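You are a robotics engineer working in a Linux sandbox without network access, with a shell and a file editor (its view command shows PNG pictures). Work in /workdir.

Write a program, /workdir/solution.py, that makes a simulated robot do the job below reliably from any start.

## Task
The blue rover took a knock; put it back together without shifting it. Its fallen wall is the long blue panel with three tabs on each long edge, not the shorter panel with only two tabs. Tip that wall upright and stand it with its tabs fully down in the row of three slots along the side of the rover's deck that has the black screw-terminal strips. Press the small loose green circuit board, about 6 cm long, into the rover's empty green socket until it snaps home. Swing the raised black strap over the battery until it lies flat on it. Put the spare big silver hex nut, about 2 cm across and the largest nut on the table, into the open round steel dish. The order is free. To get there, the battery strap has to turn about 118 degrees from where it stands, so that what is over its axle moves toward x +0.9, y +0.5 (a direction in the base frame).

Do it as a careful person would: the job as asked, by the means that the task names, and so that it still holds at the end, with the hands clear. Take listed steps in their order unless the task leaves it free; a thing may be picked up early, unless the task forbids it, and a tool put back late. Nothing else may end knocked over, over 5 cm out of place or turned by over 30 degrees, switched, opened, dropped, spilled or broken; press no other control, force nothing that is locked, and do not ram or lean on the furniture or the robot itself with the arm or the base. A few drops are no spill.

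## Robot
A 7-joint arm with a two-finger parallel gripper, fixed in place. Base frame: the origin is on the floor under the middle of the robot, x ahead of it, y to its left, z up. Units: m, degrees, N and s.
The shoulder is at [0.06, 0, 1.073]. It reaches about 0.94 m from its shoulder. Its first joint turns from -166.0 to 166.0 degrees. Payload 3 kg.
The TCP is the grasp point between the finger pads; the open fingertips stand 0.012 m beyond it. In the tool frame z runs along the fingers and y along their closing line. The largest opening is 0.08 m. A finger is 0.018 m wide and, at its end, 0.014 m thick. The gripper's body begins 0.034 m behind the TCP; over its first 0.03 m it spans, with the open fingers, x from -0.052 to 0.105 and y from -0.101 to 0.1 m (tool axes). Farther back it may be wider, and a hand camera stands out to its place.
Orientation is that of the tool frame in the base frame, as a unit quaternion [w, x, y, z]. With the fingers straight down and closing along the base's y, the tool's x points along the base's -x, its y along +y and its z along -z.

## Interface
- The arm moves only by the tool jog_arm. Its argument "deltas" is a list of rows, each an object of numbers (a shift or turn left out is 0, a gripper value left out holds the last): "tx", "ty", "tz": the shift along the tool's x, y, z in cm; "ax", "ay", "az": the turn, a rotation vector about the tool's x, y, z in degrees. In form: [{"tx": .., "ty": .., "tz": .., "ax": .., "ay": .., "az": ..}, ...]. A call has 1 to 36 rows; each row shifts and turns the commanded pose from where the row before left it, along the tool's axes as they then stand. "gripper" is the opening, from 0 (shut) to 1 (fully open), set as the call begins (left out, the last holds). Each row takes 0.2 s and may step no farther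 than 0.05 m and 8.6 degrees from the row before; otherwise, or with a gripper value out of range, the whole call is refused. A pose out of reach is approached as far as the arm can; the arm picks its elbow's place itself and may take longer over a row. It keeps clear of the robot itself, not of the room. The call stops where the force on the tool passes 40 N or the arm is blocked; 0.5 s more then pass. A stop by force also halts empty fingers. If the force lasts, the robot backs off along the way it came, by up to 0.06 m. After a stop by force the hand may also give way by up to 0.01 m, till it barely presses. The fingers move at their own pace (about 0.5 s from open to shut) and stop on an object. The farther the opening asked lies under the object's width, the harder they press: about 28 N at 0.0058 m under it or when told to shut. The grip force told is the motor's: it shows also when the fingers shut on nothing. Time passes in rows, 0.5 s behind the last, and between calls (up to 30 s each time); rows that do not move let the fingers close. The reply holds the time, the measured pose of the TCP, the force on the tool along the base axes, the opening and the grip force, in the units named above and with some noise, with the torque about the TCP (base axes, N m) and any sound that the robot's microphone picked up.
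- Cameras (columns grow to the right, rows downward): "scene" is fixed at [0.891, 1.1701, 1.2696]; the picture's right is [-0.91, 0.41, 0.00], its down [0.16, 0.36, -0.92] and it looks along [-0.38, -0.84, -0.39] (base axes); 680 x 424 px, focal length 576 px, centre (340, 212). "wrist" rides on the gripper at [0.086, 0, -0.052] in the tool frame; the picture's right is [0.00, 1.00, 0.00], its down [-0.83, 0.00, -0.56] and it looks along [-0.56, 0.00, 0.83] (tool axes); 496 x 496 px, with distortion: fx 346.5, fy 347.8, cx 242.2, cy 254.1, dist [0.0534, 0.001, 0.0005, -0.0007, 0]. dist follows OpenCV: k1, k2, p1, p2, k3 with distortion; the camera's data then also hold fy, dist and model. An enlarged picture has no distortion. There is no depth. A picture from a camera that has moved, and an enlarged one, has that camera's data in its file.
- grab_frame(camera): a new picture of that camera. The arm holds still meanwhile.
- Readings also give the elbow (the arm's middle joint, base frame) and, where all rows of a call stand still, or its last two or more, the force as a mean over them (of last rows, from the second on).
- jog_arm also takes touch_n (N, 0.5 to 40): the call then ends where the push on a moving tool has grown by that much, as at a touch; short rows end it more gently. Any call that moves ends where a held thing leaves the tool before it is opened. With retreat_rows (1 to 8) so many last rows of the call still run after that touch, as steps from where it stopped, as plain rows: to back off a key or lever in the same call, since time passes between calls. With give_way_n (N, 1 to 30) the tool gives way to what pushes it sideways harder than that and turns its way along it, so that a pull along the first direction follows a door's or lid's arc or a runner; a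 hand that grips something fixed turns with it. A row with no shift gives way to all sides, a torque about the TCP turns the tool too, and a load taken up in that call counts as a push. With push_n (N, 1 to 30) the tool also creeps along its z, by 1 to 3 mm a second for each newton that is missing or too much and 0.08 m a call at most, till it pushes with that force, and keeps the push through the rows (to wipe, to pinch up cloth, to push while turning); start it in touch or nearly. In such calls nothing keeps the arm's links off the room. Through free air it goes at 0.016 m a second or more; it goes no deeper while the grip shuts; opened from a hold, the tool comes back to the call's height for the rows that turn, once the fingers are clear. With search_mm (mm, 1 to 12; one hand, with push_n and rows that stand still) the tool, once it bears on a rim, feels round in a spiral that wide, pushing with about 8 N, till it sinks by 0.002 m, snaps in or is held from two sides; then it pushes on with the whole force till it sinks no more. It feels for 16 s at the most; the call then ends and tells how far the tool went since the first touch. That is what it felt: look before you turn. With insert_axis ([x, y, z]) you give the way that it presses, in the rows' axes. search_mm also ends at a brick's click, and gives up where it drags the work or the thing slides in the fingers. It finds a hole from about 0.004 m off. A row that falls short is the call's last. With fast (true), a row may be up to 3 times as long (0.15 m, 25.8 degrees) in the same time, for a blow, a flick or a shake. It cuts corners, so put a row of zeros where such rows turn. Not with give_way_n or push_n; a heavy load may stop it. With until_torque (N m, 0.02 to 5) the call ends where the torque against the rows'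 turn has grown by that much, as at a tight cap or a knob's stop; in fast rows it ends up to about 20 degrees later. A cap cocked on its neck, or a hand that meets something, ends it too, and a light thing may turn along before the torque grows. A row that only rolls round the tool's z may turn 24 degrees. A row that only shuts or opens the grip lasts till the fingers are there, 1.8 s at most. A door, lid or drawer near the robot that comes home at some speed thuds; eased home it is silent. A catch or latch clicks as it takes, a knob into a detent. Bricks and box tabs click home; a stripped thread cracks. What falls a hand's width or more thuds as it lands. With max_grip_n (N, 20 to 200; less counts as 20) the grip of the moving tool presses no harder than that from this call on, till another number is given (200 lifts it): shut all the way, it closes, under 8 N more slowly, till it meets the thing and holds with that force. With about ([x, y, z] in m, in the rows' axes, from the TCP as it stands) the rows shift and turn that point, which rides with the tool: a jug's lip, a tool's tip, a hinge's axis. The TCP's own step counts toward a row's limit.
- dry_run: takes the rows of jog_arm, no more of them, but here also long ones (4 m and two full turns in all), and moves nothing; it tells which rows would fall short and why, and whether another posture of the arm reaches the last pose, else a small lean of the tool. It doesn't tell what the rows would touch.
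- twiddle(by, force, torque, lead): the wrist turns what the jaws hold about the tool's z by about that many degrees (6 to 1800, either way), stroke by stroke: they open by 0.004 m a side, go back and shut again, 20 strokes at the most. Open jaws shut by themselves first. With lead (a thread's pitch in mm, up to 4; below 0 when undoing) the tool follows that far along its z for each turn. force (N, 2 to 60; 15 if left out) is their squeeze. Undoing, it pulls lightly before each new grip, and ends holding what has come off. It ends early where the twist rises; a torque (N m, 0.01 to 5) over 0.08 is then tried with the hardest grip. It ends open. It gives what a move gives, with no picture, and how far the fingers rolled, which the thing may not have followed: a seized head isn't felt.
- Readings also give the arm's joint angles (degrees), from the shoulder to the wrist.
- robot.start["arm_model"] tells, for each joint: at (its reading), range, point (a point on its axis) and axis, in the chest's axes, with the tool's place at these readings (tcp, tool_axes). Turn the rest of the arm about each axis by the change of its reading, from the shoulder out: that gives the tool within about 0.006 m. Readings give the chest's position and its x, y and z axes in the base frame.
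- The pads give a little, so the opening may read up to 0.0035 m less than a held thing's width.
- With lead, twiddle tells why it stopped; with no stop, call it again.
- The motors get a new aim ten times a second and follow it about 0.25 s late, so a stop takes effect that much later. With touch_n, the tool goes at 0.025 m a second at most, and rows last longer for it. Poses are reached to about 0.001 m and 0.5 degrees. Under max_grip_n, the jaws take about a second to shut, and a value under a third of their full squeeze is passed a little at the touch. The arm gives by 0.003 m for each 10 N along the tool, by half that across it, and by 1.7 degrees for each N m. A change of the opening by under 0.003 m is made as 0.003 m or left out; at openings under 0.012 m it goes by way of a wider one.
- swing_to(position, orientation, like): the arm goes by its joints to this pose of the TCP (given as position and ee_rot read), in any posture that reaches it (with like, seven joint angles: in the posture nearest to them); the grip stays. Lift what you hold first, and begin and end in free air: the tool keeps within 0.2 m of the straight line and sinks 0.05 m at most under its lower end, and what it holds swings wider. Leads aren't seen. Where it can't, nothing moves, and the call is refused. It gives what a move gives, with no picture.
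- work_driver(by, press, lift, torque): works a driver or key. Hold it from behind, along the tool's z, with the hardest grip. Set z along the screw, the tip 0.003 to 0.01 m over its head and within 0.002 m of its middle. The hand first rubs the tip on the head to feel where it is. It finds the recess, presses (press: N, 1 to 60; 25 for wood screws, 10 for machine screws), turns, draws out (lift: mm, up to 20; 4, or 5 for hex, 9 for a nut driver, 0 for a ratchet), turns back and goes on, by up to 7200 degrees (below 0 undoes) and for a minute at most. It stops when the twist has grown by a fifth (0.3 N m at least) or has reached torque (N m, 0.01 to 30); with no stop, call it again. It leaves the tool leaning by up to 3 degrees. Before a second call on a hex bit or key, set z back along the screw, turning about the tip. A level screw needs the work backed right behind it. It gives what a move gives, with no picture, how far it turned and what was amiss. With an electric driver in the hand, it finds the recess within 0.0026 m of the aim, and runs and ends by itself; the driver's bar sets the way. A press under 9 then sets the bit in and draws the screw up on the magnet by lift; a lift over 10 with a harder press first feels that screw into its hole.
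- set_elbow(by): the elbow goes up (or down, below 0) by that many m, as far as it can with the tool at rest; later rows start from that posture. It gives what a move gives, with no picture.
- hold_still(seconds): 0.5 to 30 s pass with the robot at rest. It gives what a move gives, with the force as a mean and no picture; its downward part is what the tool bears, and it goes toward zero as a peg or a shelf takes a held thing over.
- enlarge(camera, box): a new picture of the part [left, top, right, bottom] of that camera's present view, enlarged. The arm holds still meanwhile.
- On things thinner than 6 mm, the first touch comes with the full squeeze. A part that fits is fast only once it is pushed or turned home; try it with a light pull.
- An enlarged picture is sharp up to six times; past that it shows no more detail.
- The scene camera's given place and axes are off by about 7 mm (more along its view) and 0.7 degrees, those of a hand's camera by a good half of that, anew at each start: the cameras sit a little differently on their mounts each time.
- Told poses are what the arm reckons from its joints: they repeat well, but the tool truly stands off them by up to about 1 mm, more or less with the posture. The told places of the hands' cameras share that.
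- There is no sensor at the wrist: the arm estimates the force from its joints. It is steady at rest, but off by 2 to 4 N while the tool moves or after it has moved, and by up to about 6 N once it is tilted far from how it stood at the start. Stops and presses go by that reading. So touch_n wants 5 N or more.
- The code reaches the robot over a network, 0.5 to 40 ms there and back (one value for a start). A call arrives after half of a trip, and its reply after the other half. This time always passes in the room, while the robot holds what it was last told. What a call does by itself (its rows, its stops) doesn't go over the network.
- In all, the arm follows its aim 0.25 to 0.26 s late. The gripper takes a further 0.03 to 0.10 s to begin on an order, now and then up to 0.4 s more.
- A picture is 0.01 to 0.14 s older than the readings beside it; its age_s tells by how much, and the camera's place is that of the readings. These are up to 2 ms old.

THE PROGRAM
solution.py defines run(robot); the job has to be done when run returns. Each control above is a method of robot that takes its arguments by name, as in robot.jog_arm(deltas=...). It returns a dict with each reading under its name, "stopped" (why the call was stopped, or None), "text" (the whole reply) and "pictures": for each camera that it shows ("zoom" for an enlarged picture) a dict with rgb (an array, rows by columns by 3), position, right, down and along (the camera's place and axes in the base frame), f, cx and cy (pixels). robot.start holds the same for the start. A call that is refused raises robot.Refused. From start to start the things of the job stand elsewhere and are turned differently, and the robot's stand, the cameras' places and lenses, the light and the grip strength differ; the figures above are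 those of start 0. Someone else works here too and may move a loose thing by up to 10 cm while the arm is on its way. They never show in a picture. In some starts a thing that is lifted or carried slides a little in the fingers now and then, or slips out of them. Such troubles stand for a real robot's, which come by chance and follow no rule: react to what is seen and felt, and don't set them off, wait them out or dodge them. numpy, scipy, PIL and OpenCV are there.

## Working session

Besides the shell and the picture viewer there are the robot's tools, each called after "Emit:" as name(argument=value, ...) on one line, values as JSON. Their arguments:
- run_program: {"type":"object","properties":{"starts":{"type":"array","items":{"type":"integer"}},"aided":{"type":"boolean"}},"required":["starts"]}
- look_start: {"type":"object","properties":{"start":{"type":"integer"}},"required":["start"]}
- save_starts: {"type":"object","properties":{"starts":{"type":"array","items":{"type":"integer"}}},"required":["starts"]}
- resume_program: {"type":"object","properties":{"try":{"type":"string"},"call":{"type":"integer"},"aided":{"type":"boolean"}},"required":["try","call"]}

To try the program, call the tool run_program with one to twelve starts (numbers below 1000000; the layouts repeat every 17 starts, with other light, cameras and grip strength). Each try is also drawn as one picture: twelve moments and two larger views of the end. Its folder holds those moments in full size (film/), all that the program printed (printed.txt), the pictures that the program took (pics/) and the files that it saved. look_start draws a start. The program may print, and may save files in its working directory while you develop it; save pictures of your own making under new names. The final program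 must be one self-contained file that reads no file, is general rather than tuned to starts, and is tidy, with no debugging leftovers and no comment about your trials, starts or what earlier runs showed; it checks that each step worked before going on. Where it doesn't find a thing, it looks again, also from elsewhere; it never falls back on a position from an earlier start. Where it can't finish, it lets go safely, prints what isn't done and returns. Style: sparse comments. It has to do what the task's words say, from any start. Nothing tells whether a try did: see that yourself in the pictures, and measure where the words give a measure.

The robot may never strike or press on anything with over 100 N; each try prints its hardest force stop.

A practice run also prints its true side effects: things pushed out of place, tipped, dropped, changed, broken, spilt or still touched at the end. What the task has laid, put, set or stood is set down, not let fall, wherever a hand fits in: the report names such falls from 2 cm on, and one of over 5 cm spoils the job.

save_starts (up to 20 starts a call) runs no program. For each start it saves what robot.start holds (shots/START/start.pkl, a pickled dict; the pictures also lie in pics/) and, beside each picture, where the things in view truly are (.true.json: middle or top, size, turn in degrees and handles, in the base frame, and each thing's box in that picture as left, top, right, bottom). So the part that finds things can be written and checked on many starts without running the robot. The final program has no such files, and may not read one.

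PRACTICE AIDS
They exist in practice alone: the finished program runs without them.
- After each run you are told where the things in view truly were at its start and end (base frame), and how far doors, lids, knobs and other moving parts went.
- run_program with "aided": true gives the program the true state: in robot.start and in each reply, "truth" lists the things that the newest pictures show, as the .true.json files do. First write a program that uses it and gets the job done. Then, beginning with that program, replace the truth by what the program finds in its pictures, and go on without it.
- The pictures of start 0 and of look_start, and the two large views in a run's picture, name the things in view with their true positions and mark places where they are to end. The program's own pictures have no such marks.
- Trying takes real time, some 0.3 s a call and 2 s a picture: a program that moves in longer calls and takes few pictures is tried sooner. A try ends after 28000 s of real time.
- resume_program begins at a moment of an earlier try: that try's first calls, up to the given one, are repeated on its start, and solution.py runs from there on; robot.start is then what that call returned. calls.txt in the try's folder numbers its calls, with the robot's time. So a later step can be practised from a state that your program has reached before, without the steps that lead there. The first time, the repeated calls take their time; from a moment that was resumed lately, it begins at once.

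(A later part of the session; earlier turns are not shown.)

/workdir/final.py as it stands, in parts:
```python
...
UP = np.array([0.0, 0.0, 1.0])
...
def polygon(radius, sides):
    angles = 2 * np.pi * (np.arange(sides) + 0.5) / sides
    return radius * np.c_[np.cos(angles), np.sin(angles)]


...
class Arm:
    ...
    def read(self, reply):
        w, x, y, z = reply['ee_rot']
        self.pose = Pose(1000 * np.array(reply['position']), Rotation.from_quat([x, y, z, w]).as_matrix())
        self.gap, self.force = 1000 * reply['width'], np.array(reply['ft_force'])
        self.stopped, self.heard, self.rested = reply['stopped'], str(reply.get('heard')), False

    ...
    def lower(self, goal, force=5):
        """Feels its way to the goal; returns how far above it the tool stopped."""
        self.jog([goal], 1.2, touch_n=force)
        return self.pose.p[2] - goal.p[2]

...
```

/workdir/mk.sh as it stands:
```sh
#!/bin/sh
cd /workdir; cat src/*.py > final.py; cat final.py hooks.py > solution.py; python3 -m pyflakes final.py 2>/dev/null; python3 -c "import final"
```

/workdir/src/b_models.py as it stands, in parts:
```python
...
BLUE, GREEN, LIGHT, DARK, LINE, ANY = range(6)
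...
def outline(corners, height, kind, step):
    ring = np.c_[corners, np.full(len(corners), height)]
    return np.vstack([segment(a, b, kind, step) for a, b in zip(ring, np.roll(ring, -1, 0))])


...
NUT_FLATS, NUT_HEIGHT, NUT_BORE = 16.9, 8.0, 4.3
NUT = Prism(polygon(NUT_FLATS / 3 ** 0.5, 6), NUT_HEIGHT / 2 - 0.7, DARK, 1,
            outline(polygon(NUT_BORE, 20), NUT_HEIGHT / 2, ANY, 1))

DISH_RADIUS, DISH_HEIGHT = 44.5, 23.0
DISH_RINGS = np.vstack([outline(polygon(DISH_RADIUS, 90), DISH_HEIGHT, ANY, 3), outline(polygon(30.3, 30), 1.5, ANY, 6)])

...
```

```bash
cd /workdir && cat src/e_job.py hooks.py dv.py
```

```text
# ---------------------------------------------------------------- the job

class Job:
    def __init__(self, robot):
        self.arm, self.rover, self.bench = Arm(robot), None, BENCH_HEIGHT
        self.wall = Part('wall', WALL, guess_wall, 150, (12, 8, 4, 2, 1), 0.8, 0.7)
        self.board = Part('board', BOARD, guess_board, 38, (4, 2.5, 1.5, 0.7), 0.35, 0.6)
        self.nut = Part('nut', NUT, guess_nut, 20, (2.5, 1.5, 1, 0.6), 0.4, 0.5)
        self.dish = Part('dish', dish_edges, guess_dish, 60, (4, 3, 2, 1), 1.2, 0.5)
        self.board_seated = False

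    # ---- finding things

    def look_down(self, spot, height):
        """Puts the camera straight over the spot, or as near to that as the arm reaches."""
        now = hand_angles(self.arm.aim)[0]
        for lean in (CAMERA_LEAN, 50):
            for yaw in sorted(azimuth(spot) + np.array([-90, 90, 135, 170]), key=lambda y: abs(y - now)):
                pose = self.arm.looking_at(spot, height, yaw, lean)
                if self.arm.reaches(pose):
                    self.arm.travel(pose, gripper=1.0)
                    return True
        return False

    def spots_about(self, middle, spacing, height):
        """Places ahead of the robot and in its reach, to the left of middle first."""
        around = [level((*middle[:2], height), azimuth(middle) + angle)((spacing, 0, 0))
                  for angle in (110, 70, -110, -70, 0, 150, -150)]
        return [spot for spot in around if 300 < apart(spot, SHOULDER) < 850]

    def find_rover(self):
        arm, height = self.arm, BENCH_HEIGHT + DECK_HEIGHT
        picture = arm.robot.grab_frame(camera='scene')['pictures']['scene']
        ahead = np.array([600, 0, height])
        patches = find_patches(View(picture, told_place(picture)), ahead, 700, BLUE, DECK_SIZE, 0.1)
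        spots = [patch.p for patch in patches if 300 < apart(patch.p, SHOULDER) < 850]
        spots += [ahead] + self.spots_about(ahead, 330, height)
        arm.move(arm.aim + 0.4 * (spots[0] - arm.aim.p) * [1, 1, 0])
        for spot in spots:
            for _ in range(2):
                if not self.look_down(spot, 380):
                    break
                view = arm.look()
                patches = find_patches(view, spot, 280, BLUE, DECK_SIZE, 0.15, 1)
                if not patches:
                    break
                guesses = [patches[0].nudged(rz=yaw).nudged(*-DECK_MIDDLE) for yaw in range(0, 360, 90)]
                score, rover = best_fit([view], rover_edges, guesses, (14, 10, 6, 4, 2), 1, (20, 20, 5, 0, 0, 5))
                if score > 0.7 and apart(rover(DECK_MIDDLE), spot) < 100:
                    return self.calibrate(rover, view)
                spot = patches[0].p
        raise Trouble('the rover was not found')

    def calibrate(self, rover, view):
        """Views of the deck from all sides give both the rover's pose and the camera's true mount."""
        arm, middle, views = self.arm, rover(DECK_MIDDLE), [view]
        for yaw, lean, distance in ((-80, 0, 270), (0, 0, 270), (90, 34, 260), (120, 0, 270), (170, 34, 340)):
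            pose = arm.looking_at(middle, distance, azimuth(middle) + yaw, lean)
            if arm.reaches(pose):
                arm.travel(pose)
                views.append(arm.look())
        rover, correction = fit(views, rover_edges, rover, (20, 20, 5, 0, 0, 5), (8, 5, 3, 2, 1.5, 1),
                                (3, 3, 3, 0.6, 0.6, 0.6))
        if agreement(views, rover_edges, rover, 1) < 0.6:
            raise Trouble('the views of the rover disagree')
        arm.mount, self.rover, self.bench = arm.mount @ correction, rover, rover.p[2] - DECK_HEIGHT

    def measure_rover(self, *targets):
        """The rover as it shows from the present posture, in which the arm's own errors cancel."""
        views = [self.arm.look()] + [self.arm.look(self.rover(target), 50) for target in targets]
        score, rover = best_fit(views, rover_edges, [self.rover], (5, 3, 2, 1, 0.7), 0.6, (3, 3, 1, 0, 0, 0.5))
        if score < 0.6:
            raise Trouble('the rover is not where it was')
        return rover

    def seek(self, part, spot, half):
        """Looks for the part about the spot from where the camera is."""
        for guesses in part.guess(self.arm.look(), np.array([*spot[:2], self.bench]), half):
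            if not self.under_rover(guesses[0].p):
                pose = part.confirm([self.arm.look(guesses[0].p, part.radius)], guesses)
                if pose:
                    return pose
        return None

    def locate(self, part):
        known = [other.pose.p for other in (part, self.nut, self.board) if other.pose]
        for spot in known[:2] + self.spots_about(self.rover(DECK_MIDDLE), 350, self.bench):
            spot = np.array([*spot[:2], self.bench])
            pose = self.look_down(spot, 390) and self.seek(part, spot, 280)
            if pose:
                part.pose = pose
                return
        raise Trouble(f'the {part.name} was not found')

    def still_there(self, part):
        """Measures the part afresh; false if it has left its place."""
        pose = part.confirm([self.arm.look(part.pose.p, part.radius)], [part.pose])
        if pose:
            part.pose = pose
        return bool(pose)

    def under_rover(self, point):
        return (abs(self.rover.inverse()(point) - DECK_MIDDLE)[:2] < np.divide(DECK_SIZE, 2) + 15).all()

    # ---- handling things

    def clear(self, tool):
        body = tool(lattice((-52, 0, 50), (-100, 0, 100), (-34, -100)))
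        camera = tool(lattice((70, 105), (-25, 25), (-34, -70)))
        local = self.rover.inverse()(np.vstack([body, camera]))
        beside = (abs(local - DECK_MIDDLE)[:, :2] > np.divide(DECK_SIZE, 2) + 35).any(1)
        return (beside | (local[:, 2] > 50)).all()

    def approach(self, part, grasps, gap, height):
        """Hovers over the first workable of grasps(pose), following the part if it is moved; returns that grasp."""
        arm = self.arm
        for _ in range(4):
            self.locate(part)
            choice = next((i for i, grasp in enumerate(grasps(part.pose))
                           if self.clear(grasp) and arm.reaches(grasp + height * UP, grasp)), None)
            if choice is None:
                raise Trouble(f'there is no way to the {part.name}')
            arm.travel(grasps(part.pose)[choice] + height * UP, gripper=gap / FULL_GAP)
            if self.still_there(part):
                return grasps(part.pose)[choice]
        raise Trouble(f'the {part.name} does not stay put')

    def close_on(self, grasp, width, name):
        arm = self.arm
        arm.move(grasp + 14 * UP, step=15)
        if arm.lower(grasp) > 3:
            raise Trouble(f'something is in the way at the {name}')
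        arm.grip(0)
        self.check_hold(width, name)

    def check_hold(self, width, name):
        if not -3.5 < self.arm.gap - width < 2.5:
            raise Trouble(f'the {name} is not in the fingers')

    def let_go(self, rise=40):
        self.arm.grip(min(self.arm.gap + 7, FULL_GAP))
        self.arm.move(self.arm.aim + rise * UP, step=10)

    # ---- the strap

    def strap_is_flat(self):
        self.look_down(self.rover(STRAP_AXLE + (25, 0, 0)), 230)
        view = self.arm.look()
        green = [tint(view.sample(view.project(self.rover(STRAP_AXLE + lattice(range(12, 44, 3), ys, [3])))[None]),
                      GREEN).mean() for ys in (range(-6, 7, 3), range(-45, -25, 3))]
        return green[0] < 0.3 * green[1]

    def shut_strap(self):
        arm = self.arm
        for yaw in (0, 180):
            way = [hand(self.rover(STRAP_AXLE + (x, 0, z + FINGERTIP)), self.rover.yaw + yaw)
                   for x, z in ((-50, 90), (-48, 34), (5, 34), (25, 28), (30, 12), (30, -3))]
            if arm.reaches(*way):
                break
        arm.travel(way[0], gripper=0.0)
        arm.move(way[1], step=10, touch_n=12)
        arm.move(*way[2:5], step=5, touch_n=12)
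        arm.lower(way[5], 7)
        arm.press(8)
        height = arm.pose.p[2] - way[5].p[2]
        arm.move(way[5] + 70 * UP, step=15)
        if height > 9 or not self.strap_is_flat():
            raise Trouble('the strap does not lie flat')

    # ---- the nut

    def nut_is_in_dish(self):
        self.locate(self.dish)
        floor = self.dish.pose.p + 1.5 * UP
        view = self.arm.look(floor, 40)
        return any(apart(guesses[0].p, floor) < 30 and self.nut.confirm([view], guesses)
                   for guesses in guess_nut(view, floor, 35))

    def stow_nut(self):
        arm, nut, dish = self.arm, self.nut, self.dish
        self.locate(dish)

        def grasps(pose):
            yaws = sorted(pose.yaw + 30 + np.arange(0, 360, 60), key=lambda y: abs(wrap(y - azimuth(pose.p) - 20)))
            return [hand((*pose.p[:2], self.bench + FINGERTIP + 1), yaw) for yaw in yaws]

        grasp = self.approach(nut, grasps, 30, 50)
        self.close_on(grasp, NUT_FLATS, 'nut')
        yaw = hand_angles(grasp)[0]
        for _ in range(4):
            drop = hand(dish.pose.p + UP * FINGERTIP, yaw)
            arm.cruise = self.bench + 110
            arm.travel(drop + 95 * UP, step=25)
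            arm.cruise = self.bench + DECK_HEIGHT + 150
            self.check_hold(NUT_FLATS, 'nut')
            if self.still_there(dish):
                break
            dish.pose = self.seek(dish, dish.pose.p, 160)
        drop = hand(dish.pose.p + UP * FINGERTIP, yaw)
        arm.move(drop + 40 * UP, drop + 12 * UP, step=10, touch_n=6)
        if arm.lower(drop) > 8:
            raise Trouble('something is in the way in the dish')
        self.let_go()
        if not self.nut_is_in_dish():
            raise Trouble('the nut is not in the dish')

    # ---- the board

    def held_pose(self, part, expected, spread, slack):
        """Where the part sits in the fingers, in the tool's axes."""
        view = self.arm.look(*([self.arm.pose(expected.p), part.radius] if part.radius < 50 else []))
        guesses = [self.arm.pose @ expected.nudged(*step) for step in spread]
        score, pose = best_fit([view], part.shape, guesses, (2.5, 1.5, 1, 0.6, 0.4), 0.3, slack)
        if score < 0.4:
            raise Trouble(f'the {part.name} sits badly in the fingers')
        return self.arm.pose.inverse() @ pose

    def seat_board(self):
        arm, board = self.arm, self.board
        for yaw in (-90, 90):
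            hover = hand(self.rover(SEAT + (0, 0, 70)), self.rover.yaw + yaw)
            if arm.reaches(hover):
                break
        arm.travel(hover, gripper=1.0)
        seat = self.measure_rover(SEAT) @ level(SEAT, yaw)

        def grasps(pose):
            return [hand((*pose.p[:2], self.bench + FINGERTIP - 2), pose.yaw + turn) for turn in (0, 180)]

        grasp = self.approach(board, grasps, 33, 50)
        arm.move(grasp + 14 * UP, step=15)
        if arm.lower(grasp + -2 * UP) > 6:
            raise Trouble('something is in the way at the board')
        arm.grip(0)
        self.check_hold(20.6, 'board')
        held = arm.pose.inverse() @ board.pose
        arm.move(arm.aim + 30 * UP, step=10)
        spread = [(x,) for x in (0, -3, 3)]
        held = self.held_pose(board, held, spread, (3, 1, 0.5, 0, 2, 1))
        arm.travel(hover, step=25)
        self.check_hold(20.6, 'board')
        held = self.held_pose(board, held, spread, (3, 1, 0.5, 0, 2, 1))
        turn = 0 if held.R[0, 0] < 0 else 180
        place = seat.nudged(z=BOARD.half, rz=turn) @ held.inverse()
        place = hand(place.p, hand_angles(place)[0])
        arm.settle(place + 7 * UP, 0.35, 25)
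        arm.lower(place + -2 * UP)
        self.let_go(25)
        arm.grip(0)
        thumb = seat.nudged(z=FINGERTIP + 4) @ hand((0, 0, 0), 0)
        arm.settle(thumb + 6 * UP, 0.5, 0)
        arm.lower(thumb + -4 * UP)
        for force in (10, 15, 20, 25, 30):
            arm.press(force)
            if 'snap' in arm.heard:
                self.board_seated = True
                break
        arm.move(thumb + 50 * UP, step=10)
        if not self.board_seated:
            raise Trouble('the board did not snap home')

    # ---- the wall

    def tip_wall(self):
        arm, wall = self.arm, self.wall

        def grasps(pose):
            tips = pose((6.5, 33.4, 0))
            return [hand(tips, bearing(pose.R[:, 1]), 35).nudged(z=-FINGERTIP)]

        grasp = self.approach(wall, lambda pose: [g.nudged(z=-30) for g in grasps(pose)], 56, 40)
        grasp = grasps(wall.pose)[0]
        arm.move(grasp.nudged(z=-25), step=15)
        arm.move(grasp, step=4, touch_n=8)
        arm.grip(0)
        self.check_hold(36.6, 'wall')
        hinge = level(wall.pose((0, -36.2, 0)) - UP * SHEET / 2, bearing(wall.pose.R[:, 1]) - 90)
        swings = [hinge.nudged(rx=angle) @ hinge.inverse() for angle in range(0, 91, 6)]
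        arm.move(*[swing @ grasp + 3 * UP for swing in swings])
        self.check_hold(36.6, 'wall')
        arm.lower(arm.aim + -8 * UP)
        wall.pose = swings[-1] @ wall.pose
        arm.grip(58)
        arm.move(arm.aim.nudged(z=-20) + 30 * UP, arm.aim.nudged(z=-20) + 80 * UP, step=15)

    def stand_wall(self):
        arm, wall = self.arm, self.wall
        arm.travel(hand(self.rover((0, 15, 75)), self.rover.yaw - 90), gripper=1.0)
        home = self.measure_rover((0, 55, 0), (0, -25, 0)) @ WALL_HOME
        self.tip_wall()

        def grasps(pose):
            return [hand(pose((0, 31.5, 0)), pose.yaw + turn) for turn in (0, 180)]

        grasp = self.approach(wall, grasps, 40, 45)
        self.close_on(grasp, SHEET, 'wall')
        held = arm.pose.inverse() @ wall.pose
        arm.move(arm.aim + 30 * UP, step=10)
        spread = [(x, y) for x in (0, -2, 2) for y in (0, -2)]
        held = self.held_pose(wall, held, spread, (3, 3, 1, 0, 0.3, 2))
        arm.travel(home @ held.inverse() + 35 * UP, step=25)
        self.check_hold(SHEET, 'wall')
        held = self.held_pose(wall, held, spread, (3, 3, 1, 0, 0.3, 2))
        for x, z in ((0, 0), (0, 0.7), (0, -0.7), (0.8, 0), (-0.8, 0)):
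            place = home.nudged(x=x, z=z) @ held.inverse()
            arm.settle(place + 16 * UP, 0.3, 85)
            if arm.lower(place + -2 * UP, 6) < 4:
                break
        else:
            raise Trouble('the tabs do not go into the slots')
        arm.press(8)
        self.let_go(50)
        self.look_down(home.p, 250)
        arm.look()


def run(robot):
    job = Job(robot)
    job.find_rover()
    for step in (job.shut_strap, job.stow_nut, job.seat_board, job.stand_wall):
        try:
            step()
        except Trouble as trouble:
            print(step.__name__, trouble)
            job.let_go()


import pickle as _pk
np.set_printoptions(precision=2, suppress=True, linewidth=200)
_views, _log = [], open('trace.txt', 'w')
def _say(*a): print(*a, file=_log, flush=True)
def _fmt(x):
    if isinstance(x, Pose): return f'<{x.p} z{x.R[:, 2]} yaw{x.yaw:.2f}>'
    if isinstance(x, Part): return x.name
    if isinstance(x, (float, np.floating)): return f'{x:.2f}'
    if isinstance(x, (tuple, list)): return '(' + ', '.join(map(_fmt, x)) + ')'
    return '' if callable(x) or isinstance(x, (View, Arm, Job)) else str(x)
def _keep(look):
    def wrapped(self, *a, **k):
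        v = look(self, *a, **k); n = len(_views); _views.append(1); v.n = n
        d = dict(v.__dict__, rgb=v.rgb.astype(np.uint8), camera=(v.camera.p, v.camera.R), tool=(self.pose.p, self.pose.R))
        _pk.dump(d, open(f'v{n:03d}.pkl', 'wb'))
        return v
    return wrapped
Arm.look = _keep(Arm.look)
def _trace(owner, name, after):
    f = getattr(owner, name)
    def wrapped(self, *a, **k):
        try: r = f(self, *a, **k)
        except Exception as e:
            _say(f'{name}{_fmt(a)} RAISED {e!r}'); raise
        _say(f'v{len(_views) - 1} {name} {after(self, a, r)}'); return r
    setattr(owner, name, wrapped)
def _state(s): return f'at {s.pose.p} F{s.force} gap {s.gap:.1f} {s.heard if s.heard != "None" else ""} {(s.stopped or "")[:60]}'
def _err(s, g): e = g.inverse() @ s.pose; return f'err {e.p} {e.twist}'
_trace(Arm, 'lower', lambda s, a, r: f'{r:.2f} ' + _err(s, a[0]) + ' ' + _state(s))
_trace(Arm, 'settle', lambda s, a, r: _err(s, a[0]))
_trace(Arm, 'press', lambda s, a, r: f'{a} ' + _state(s))
_trace(Arm, 'grip', lambda s, a, r: f'{_fmt(a)} ' + _state(s))
_trace(Job, 'calibrate', lambda s, a, r: f'{_fmt(s.rover)} mount {s.arm.mount.p}')
_trace(Job, 'locate', lambda s, a, r: f'{a[0].name} {_fmt(a[0].pose)}')
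_trace(Job, 'measure_rover', lambda s, a, r: _fmt(s.rover.inverse() @ r))
for _n in ('strap_is_flat', 'nut_is_in_dish', 'held_pose', 'still_there', 'shut_strap', 'stow_nut', 'seat_board', 'tip_wall', 'stand_wall', 'wall_is_home', 'recover', 'shift_wall'):
    if hasattr(Job, _n): _trace(Job, _n, lambda s, a, r: f'{_fmt(a[:1])} -> {_fmt(r)}')
_bf = best_fit
def best_fit(views, shape, guesses, *a, **k):
    s, p = _bf(views, shape, guesses, *a, **k)
    name = {id(WALL): 'wall', id(BOARD): 'board', id(NUT): 'nut', id(dish_edges): 'dish', id(rover_edges): 'rover'}.get(id(shape), '?')
    _say(f'   fit {name} v{getattr(views[0], "n", -1)} {s:.2f} {_fmt(p)}')
    if p is not None: _pk.dump((name, [getattr(v, 'n', -1) for v in views], p.p, p.R, s, [(g.p, g.R) for g in guesses]), open('fits.pk', 'ab'))
    return s, p
_read = Arm.read
def _read2(self, reply):
    _read(self, reply)
    if reply.get('heard') or (reply['stopped'] and 'changed by as much' not in reply['stopped']): _say('  !!', reply.get('heard'), reply['stopped'], _state(self))
Arm.read = _read2
import sys, glob, pickle, numpy as np, cv2, time
exec(''.join(open(f).read() for f in sorted(glob.glob('/workdir/src/*.py'))))
np.set_printoptions(precision=2, suppress=True, linewidth=170)
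def draw(view, shape, pose, im=None, k=2, reach=1.2):
    if im is None: im = cv2.resize((255*(view.rgb/255)**0.75).astype(np.uint8)[..., ::-1], None, fx=k, fy=k, interpolation=cv2.INTER_CUBIC)
    m = view.match(shape, pose, reach)
    if len(m):
        e = misses(view, m, pose)
        for p, q, ok, s in zip(view.project(pose(m[:, :3])), e, m[:, 8], m[:, 7]):
            cv2.circle(im, tuple(np.int32(((p + 0.5) * k - 0.5) * 16)), 16, (0, 255, 0) if ok and abs(q) < max(1, 0.6 * s) else (0, 0, 255), -1, cv2.LINE_AA, 4)
    return im
def sheet(ims, cols, f='v/m.png'):
    ims = list(ims); h = max(i.shape[0] for i in ims); w = max(i.shape[1] for i in ims)
    ims = [np.pad(i, ((0, h - i.shape[0]), (0, w - i.shape[1]), (0, 0))) for i in ims]
    while len(ims) % cols: ims.append(np.zeros_like(ims[0]))
    cv2.imwrite(f, np.vstack([np.hstack(ims[i:i + cols]) for i in range(0, len(ims), cols)]))
def oldview(f, mount=None, gap=80):
    p = pickle.load(open(f, 'rb')); tool = Pose(p['tcp'] * 1000, p['R'])
    v = View(p, told_place(p) if mount is None else tool @ mount, gap); v.tool = tool; v.name = f.split('/')[-1][:-4]
    return v

def calview(p, gap=80):
    q = dict(p, f=p['K'][0,0], fy=p['K'][1,1], cx=p['K'][0,2]+.5, cy=p['K'][1,2]+.5)
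    v = View(q, Pose(p['c']*1000, p['A']), gap); v.name = p['name']; return v
def seg_fit(views, poses, a, b, kind, reach=2.5, free_z=False):
    """refine a level segment: returns new ends"""
    a, b = np.array(a, float), np.array(b, float); t = (b - a) / np.linalg.norm(b - a); n = np.cross(UP, t)
    for rc in (reach, reach / 2, 0.8):
        rows = []
        for v, pose in zip(views, poses):
            def shape(eye):
                e = segment(a, b, kind if kind != 'slot' else BLUE, 1)
                if kind == 'slot' and np.cross(t, UP) @ (eye - a) > 0: e[:, 6] = LIGHT
                return e
            m = v.match(shape, pose, rc); m = m[m[:, 8] > 0]
            if not len(m): continue
            e0 = misses(v, m, pose); e1 = misses(v, m, pose.nudged(*n * .1)); e2 = misses(v, m, pose.nudged(z=.1))
            s = (m[:, :3] - (a + b) / 2) @ t / np.linalg.norm(b - a) * 2
            rows.append(np.c_[e0, (e1 - e0) * 10, (e1 - e0) * 10 * s, (e2 - e0) * 10] / np.maximum(1, m[:, 7:8] * .3))
        R = np.vstack(rows); x = np.zeros(3)
        for sp in (4, 2, 1, 1, .7):
            w = 1 / (1 + ((R[:, 0] + R[:, 1:] @ x) / sp) ** 2) ** 2
            x = -np.linalg.solve(R[:, 1:].T * w @ R[:, 1:] + np.diag([.01, .1, .1 if free_z else 1e9]), R[:, 1:].T * w @ R[:, 0])
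        a = a + n * (x[0] - x[1]) + UP * x[2]; b = b + n * (x[0] + x[1]) + UP * x[2]
    return a, b, len(R), round(float(w.mean()), 2)
def getview(run, n, mount=None):
    d = pickle.load(open(glob.glob(f'/workdir/runs/{run[0]:03d}_start{run[1]}/v{n:03d}.pkl')[0], 'rb'))
    v = View.__new__(View); v.__dict__.update(d); v.rgb = np.float32(v.rgb); v.tool = Pose(*d['tool'])
    v.camera = Pose(*d['camera']) if mount is None else v.tool @ mount
    return v
def pic(v, k=1):
    im = cv2.resize((255*(v.rgb/255)**0.75).astype(np.uint8)[..., ::-1], None, fx=k, fy=k, interpolation=cv2.INTER_AREA if k < 1 else cv2.INTER_CUBIC)
    cv2.putText(im, str(v.n), (4, 16), 0, 0.55, (0, 255, 255), 2); return im
SH = dict(wall=WALL, board=BOARD, nut=NUT, dish=dish_edges, rover=rover_edges)
def fits(run):
    f = open(f'/workdir/runs/{run[0]:03d}_start{run[1]}/fits.pk', 'rb'); out = []
    while True:
        try: n, vs, p, R, s, g = pickle.load(f); out.append((n, vs, Pose(p, R), s, [Pose(*a) for a in g]))
        except EOFError: return out
def show(run, ns, cols=4, k=1):
    F = fits(run); ims = []
    for n in ns:
        v = getview(run, n); im = pic(v, k)
        for name, vs, p, s, g in F:
            if n in vs: draw(v, SH[name], p, im, k); cv2.putText(im, f'{name} {s:.2f}', (50, 16), 0, 0.55, (0, 255, 255), 2)
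        ims.append(im)
    sheet(ims, cols)
```

```bash
cd /workdir && ls runs | tail -5 && ls runs/014_start0 | head -70 | tr '\n' ' ' && cat runs/014_start0/trace.txt | cut -c1-220
```

```text
013_start0
013_start2
013_start3
013_start9
014_start0
calls.txt film film.png fits.pk pics printed.txt solution.py trace.txt v000.pkl v001.pkl v002.pkl v003.pkl v004.pkl v005.pkl v006.pkl v007.pkl v008.pkl v009.pkl v010.pkl v011.pkl v012.pkl v013.pkl v014.pkl v015.pkl v016.pkl v017.pkl v018.pkl v019.pkl v020.pkl v021.pkl v022.pkl v023.pkl v024.pkl v025.pkl v026.pkl v027.pkl v028.pkl v029.pkl v030.pkl v031.pkl v032.pkl v033.pkl v034.pkl    fit rover v0 0.91 <[505.63 283.98 824.65] z[0. 0. 1.] yaw30.10>
v5 calibrate <[508.32 281.8  825.  ] z[0. 0. 1.] yaw30.46> mount [ 85.1   -0.64 -52.5 ]
v5 lower 6.60 err [ 0.65 -0.05 -6.6 ] [-0.14  0.08 -0.03] at [649.2 291.5 868.6] F[ 0.3 -0.6  0.5] gap 0.0  stopped in row 12: the force on the tool changed by as much 
v5 press (8,) at [649.2 291.5 868.6] F[-2.1 -1.8  7.5] gap 0.0  
v6 strap_is_flat () -> True
v6 shut_strap () -> None
   fit dish v8 0.79 <[321.66 698.95 740.  ] z[0. 0. 1.] yaw-0.06>
v8 locate dish <[321.66 698.95 740.  ] z[0. 0. 1.] yaw-0.06>
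   fit nut v10 0.77 <[402.35 615.03 744.  ] z[0. 0. 1.] yaw-15.11>
v10 locate nut <[402.35 615.03 744.  ] z[0. 0. 1.] yaw-15.11>
   fit nut v11 0.52 <[402.99 614.97 744.  ] z[0. 0. 1.] yaw-15.44>
v11 still_there (nut) -> True
v11 lower -0.60 err [0.41 0.09 0.6 ] [ 0.04  0.32 -0.  ] at [402.8 614.6 752.4] F[0.  0.2 1.4] gap 30.2  
v11 grip (0) at [402.8 614.6 752.4] F[-0.1  0.3  0.9] gap 15.8  
   fit dish v12 0.72 <[322.38 699.32 740.  ] z[0. 0. 1.] yaw0.00>
v12 still_there (dish) -> True
v12 lower 7.20 err [-0.31 -0.04 -7.2 ] [-0.09 -0.07 -0.07] at [322.5 699.6 759.2] F[ 0.2 -0.7  0.3] gap 15.8  stopped in row 8: the force on the tool changed by as much a
v12 grip (22.80) at [322.  698.6 759.2] F[ 0.1 -1.   1. ] gap 22.7  
   fit dish v14 0.70 <[322.44 700.6  740.  ] z[0. 0. 1.] yaw0.07>
v14 locate dish <[322.44 700.6  740.  ] z[0. 0. 1.] yaw0.07>
   fit nut v15 0.40 <[323.04 700.35 745.5 ] z[0. 0. 1.] yaw46.17>
   fit nut v15 0.11 <[307.16 685.23 745.5 ] z[0. 0. 1.] yaw0.37>
   fit nut v15 0.10 <[302.44 693.76 745.5 ] z[0. 0. 1.] yaw19.89>
   fit nut v15 0.04 <[299.29 709.48 745.5 ] z[0. 0. 1.] yaw40.10>
v15 nut_is_in_dish () -> False
stow_nut() RAISED Trouble('the nut is not in the dish')
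v15 grip (80.00) at [ 287.1  682.7 1038.2] F[-0.2  1.7 -0.2] gap 79.9  
   fit rover v16 0.87 <[507.77 281.83 824.97] z[0. 0. 1.] yaw30.44>
v17 measure_rover <[-0.46  0.31 -0.02] z[0. 0. 1.] yaw-0.02>
   fit board v19 0.89 <[445.23 544.88 740.8 ] z[0. 0. 1.] yaw-44.83>
v19 locate board <[445.23 544.88 740.8 ] z[0. 0. 1.] yaw-44.83>
   fit board v20 0.85 <[445.07 544.67 740.8 ] z[0. 0. 1.] yaw-44.86>
v20 still_there (board) -> True
v20 lower 4.40 err [ 0.14 -0.24 -4.4 ] [ 0.12 -0.3  -0.2 ] at [444.8 544.6 752.4] F[ 0.6 -1.3  1. ] gap 32.8  stopped in row 14: the force on the tool changed by as much 
v20 grip (0) at [444.8 544.6 752.6] F[ 1.3 -0.5  0.4] gap 19.4  
   fit board v21 0.73 <[444.12 544.37 770.33] z[-0.  0.  1.] yaw-44.75>
v21 held_pose (board) -> <[ 0.16 -0.26 11.77] z[-0. -0. -1.] yaw-179.92>
   fit board v22 0.66 <[638.34 411.71 902.07] z[ 0.04 -0.08  1.  ] yaw-59.39>
v22 held_pose (board) -> <[ 1.15 -0.18 12.93] z[-0.08 -0.   -1.  ] yaw-179.94>
v22 settle err [ 0.04 -0.42  0.26] [-0.4   0.23 -0.01]
v22 lower 3.14 err [-0.18  0.15 -3.14] [-0.36  0.07 -0.01] at [639.6 411.7 860.4] F[0.6 0.5 1.5] gap 19.4  stopped in row 8: the force on the tool changed by as much a
v22 grip (26.40) at [639.6 411.6 860.4] F[0.2 0.  0.9] gap 26.6  
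v22 grip (0) at [639.3 411.5 885.5] F[ 1.   0.7 -1.3] gap 0.0  
v22 settle err [ 0.39 -0.1   0.37] [ 0.1  -0.06  0.19]
v22 lower 6.33 err [ 0.7  -0.03 -6.33] [ 0.1  -0.06  0.19] at [638.8 412.3 863.8] F[ 1.7 -0.6 -0.3] gap 0.0  stopped in row 5: the force on the tool changed by as much a
v22 press (10,) at [639.7 412.4 863.6] F[-1.8 -1.1  9.2] gap 0.0  
  !! snap None at [639.4 412.1 862.5] F[-5.  -3.7 12.8] gap 0.0 snap 
v22 press (15,) at [639.4 412.1 862.5] F[-5.  -3.7 12.8] gap 0.0 snap 
v22 seat_board () -> None
   fit rover v23 0.93 <[507.94 281.8  825.01] z[0. 0. 1.] yaw30.41>
v25 measure_rover <[-0.33  0.19  0.01] z[0. 0. 1.] yaw-0.05>
   fit wall v27 0.99 <[269.43 517.7  746.35] z[0. 0. 1.] yaw120.16>
v27 locate wall <[269.43 517.7  746.35] z[0. 0. 1.] yaw120.16>
   fit wall v28 0.99 <[269.17 518.26 746.35] z[0. 0. 1.] yaw120.11>
v28 still_there (wall) -> True
v28 grip (0) at [230.7 503.5 756.2] F[1.2 0.3 0.2] gap 36.7  
v28 lower 5.72 err [-4.56 -0.03 -3.46] [ 0.27 -0.34 -0.14] at [311.4 550.3 817.2] F[0.3 0.6 0.8] gap 36.7  stopped in row 4: the force on the tool changed by as much a
v28 grip (58) at [311.4 550.4 817.3] F[0.2 0.9 0.7] gap 57.6  
v28 tip_wall () -> None
   fit wall v30 1.00 <[305.67 540.07 776.3 ] z[0.86 0.5  0.  ] yaw120.28>
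v30 locate wall <[305.67 540.07 776.3 ] z[0.86 0.5  0.  ] yaw120.28>
   fit wall v31 1.00 <[306.17 539.73 776.3 ] z[0.86 0.5  0.  ] yaw120.30>
v31 still_there (wall) -> True
v31 lower -0.60 err [-0.15 -0.47  0.6 ] [ 0.26 -0.01 -0.11] at [306.5 540.1 807.2] F[ 2.   0.8 -1.5] gap 39.6  
v31 grip (0) at [306.4 540.1 807.2] F[ 1.7  0.7 -1.2] gap 12.6  
   fit wall v32 1.00 <[306.42 539.12 805.53] z[ 0.86  0.51 -0.  ] yaw120.48>
v32 held_pose (wall) -> <[ 0.73 -0.15 31.57] z[-0. -1.  0.] yaw179.93>
   fit wall v33 0.63 <[511.69 276.02 885.05] z[-0.86 -0.51 -0.  ] yaw-59.26>
v33 held_pose (wall) -> <[ 0.7  -0.2  30.94] z[-0. -1.  0.] yaw179.93>
v33 settle err [-0.16  0.07 -0.15] [0.1  0.27 0.19]
v33 lower 1.85 err [-0.46  0.36 -1.85] [0.   0.33 0.19] at [512.4 275.4 879.1] F[1.8 0.1 2.5] gap 12.6  
v33 press (8,) at [512.4 275.4 879.1] F[ 0.8 -0.4  6. ] gap 12.6  
v33 grip (19.60) at [512.3 275.4 879.1] F[1.8 0.3 1.1] gap 19.4  
v34 stand_wall () -> None
```

View /workdir/start0/pics/000_scene.png

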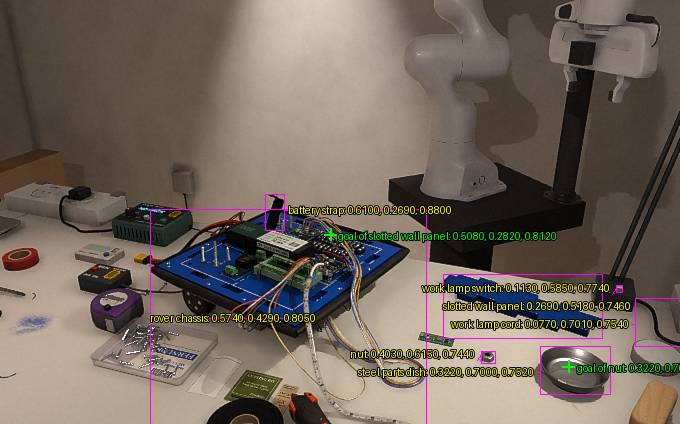

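```bash
cd /workdir && python3 - <<'E'
import re
def sub(f,a,b):
    s=open(f).read(); assert a in s,(f,a); open(f,'w').write(s.replace(a,b))
sub('src/b_models.py',"NUT_HEIGHT / 2 - 0.7, DARK, 1,","NUT_HEIGHT / 2 - 0.7, ANY, 1,")
sub('src/b_models.py',"DISH_RADIUS, DISH_HEIGHT = 44.5, 23.0","DISH_RADIUS, DISH_HEIGHT, DISH_FLOOR = 44.5, 23.0, 7.0")
sub('src/b_models.py',"outline(polygon(30.3, 30), 1.5, ANY, 6)","outline(polygon(30.5, 30), DISH_FLOOR, ANY, 6)")
sub('src/e_job.py',"(2.5, 1.5, 1, 0.6), 0.4, 0.5)","(2.5, 1.5, 1, 0.6), 0.4, 0.75)")
sub('src/e_job.py',"self.dish.pose.p + 1.5 * UP","self.dish.pose.p + DISH_FLOOR * UP")
sub('src/e_job.py',"if arm.lower(drop) > 8:","if arm.lower(drop) > 11:")
E
./mk.sh
```

```text
(no output)
```

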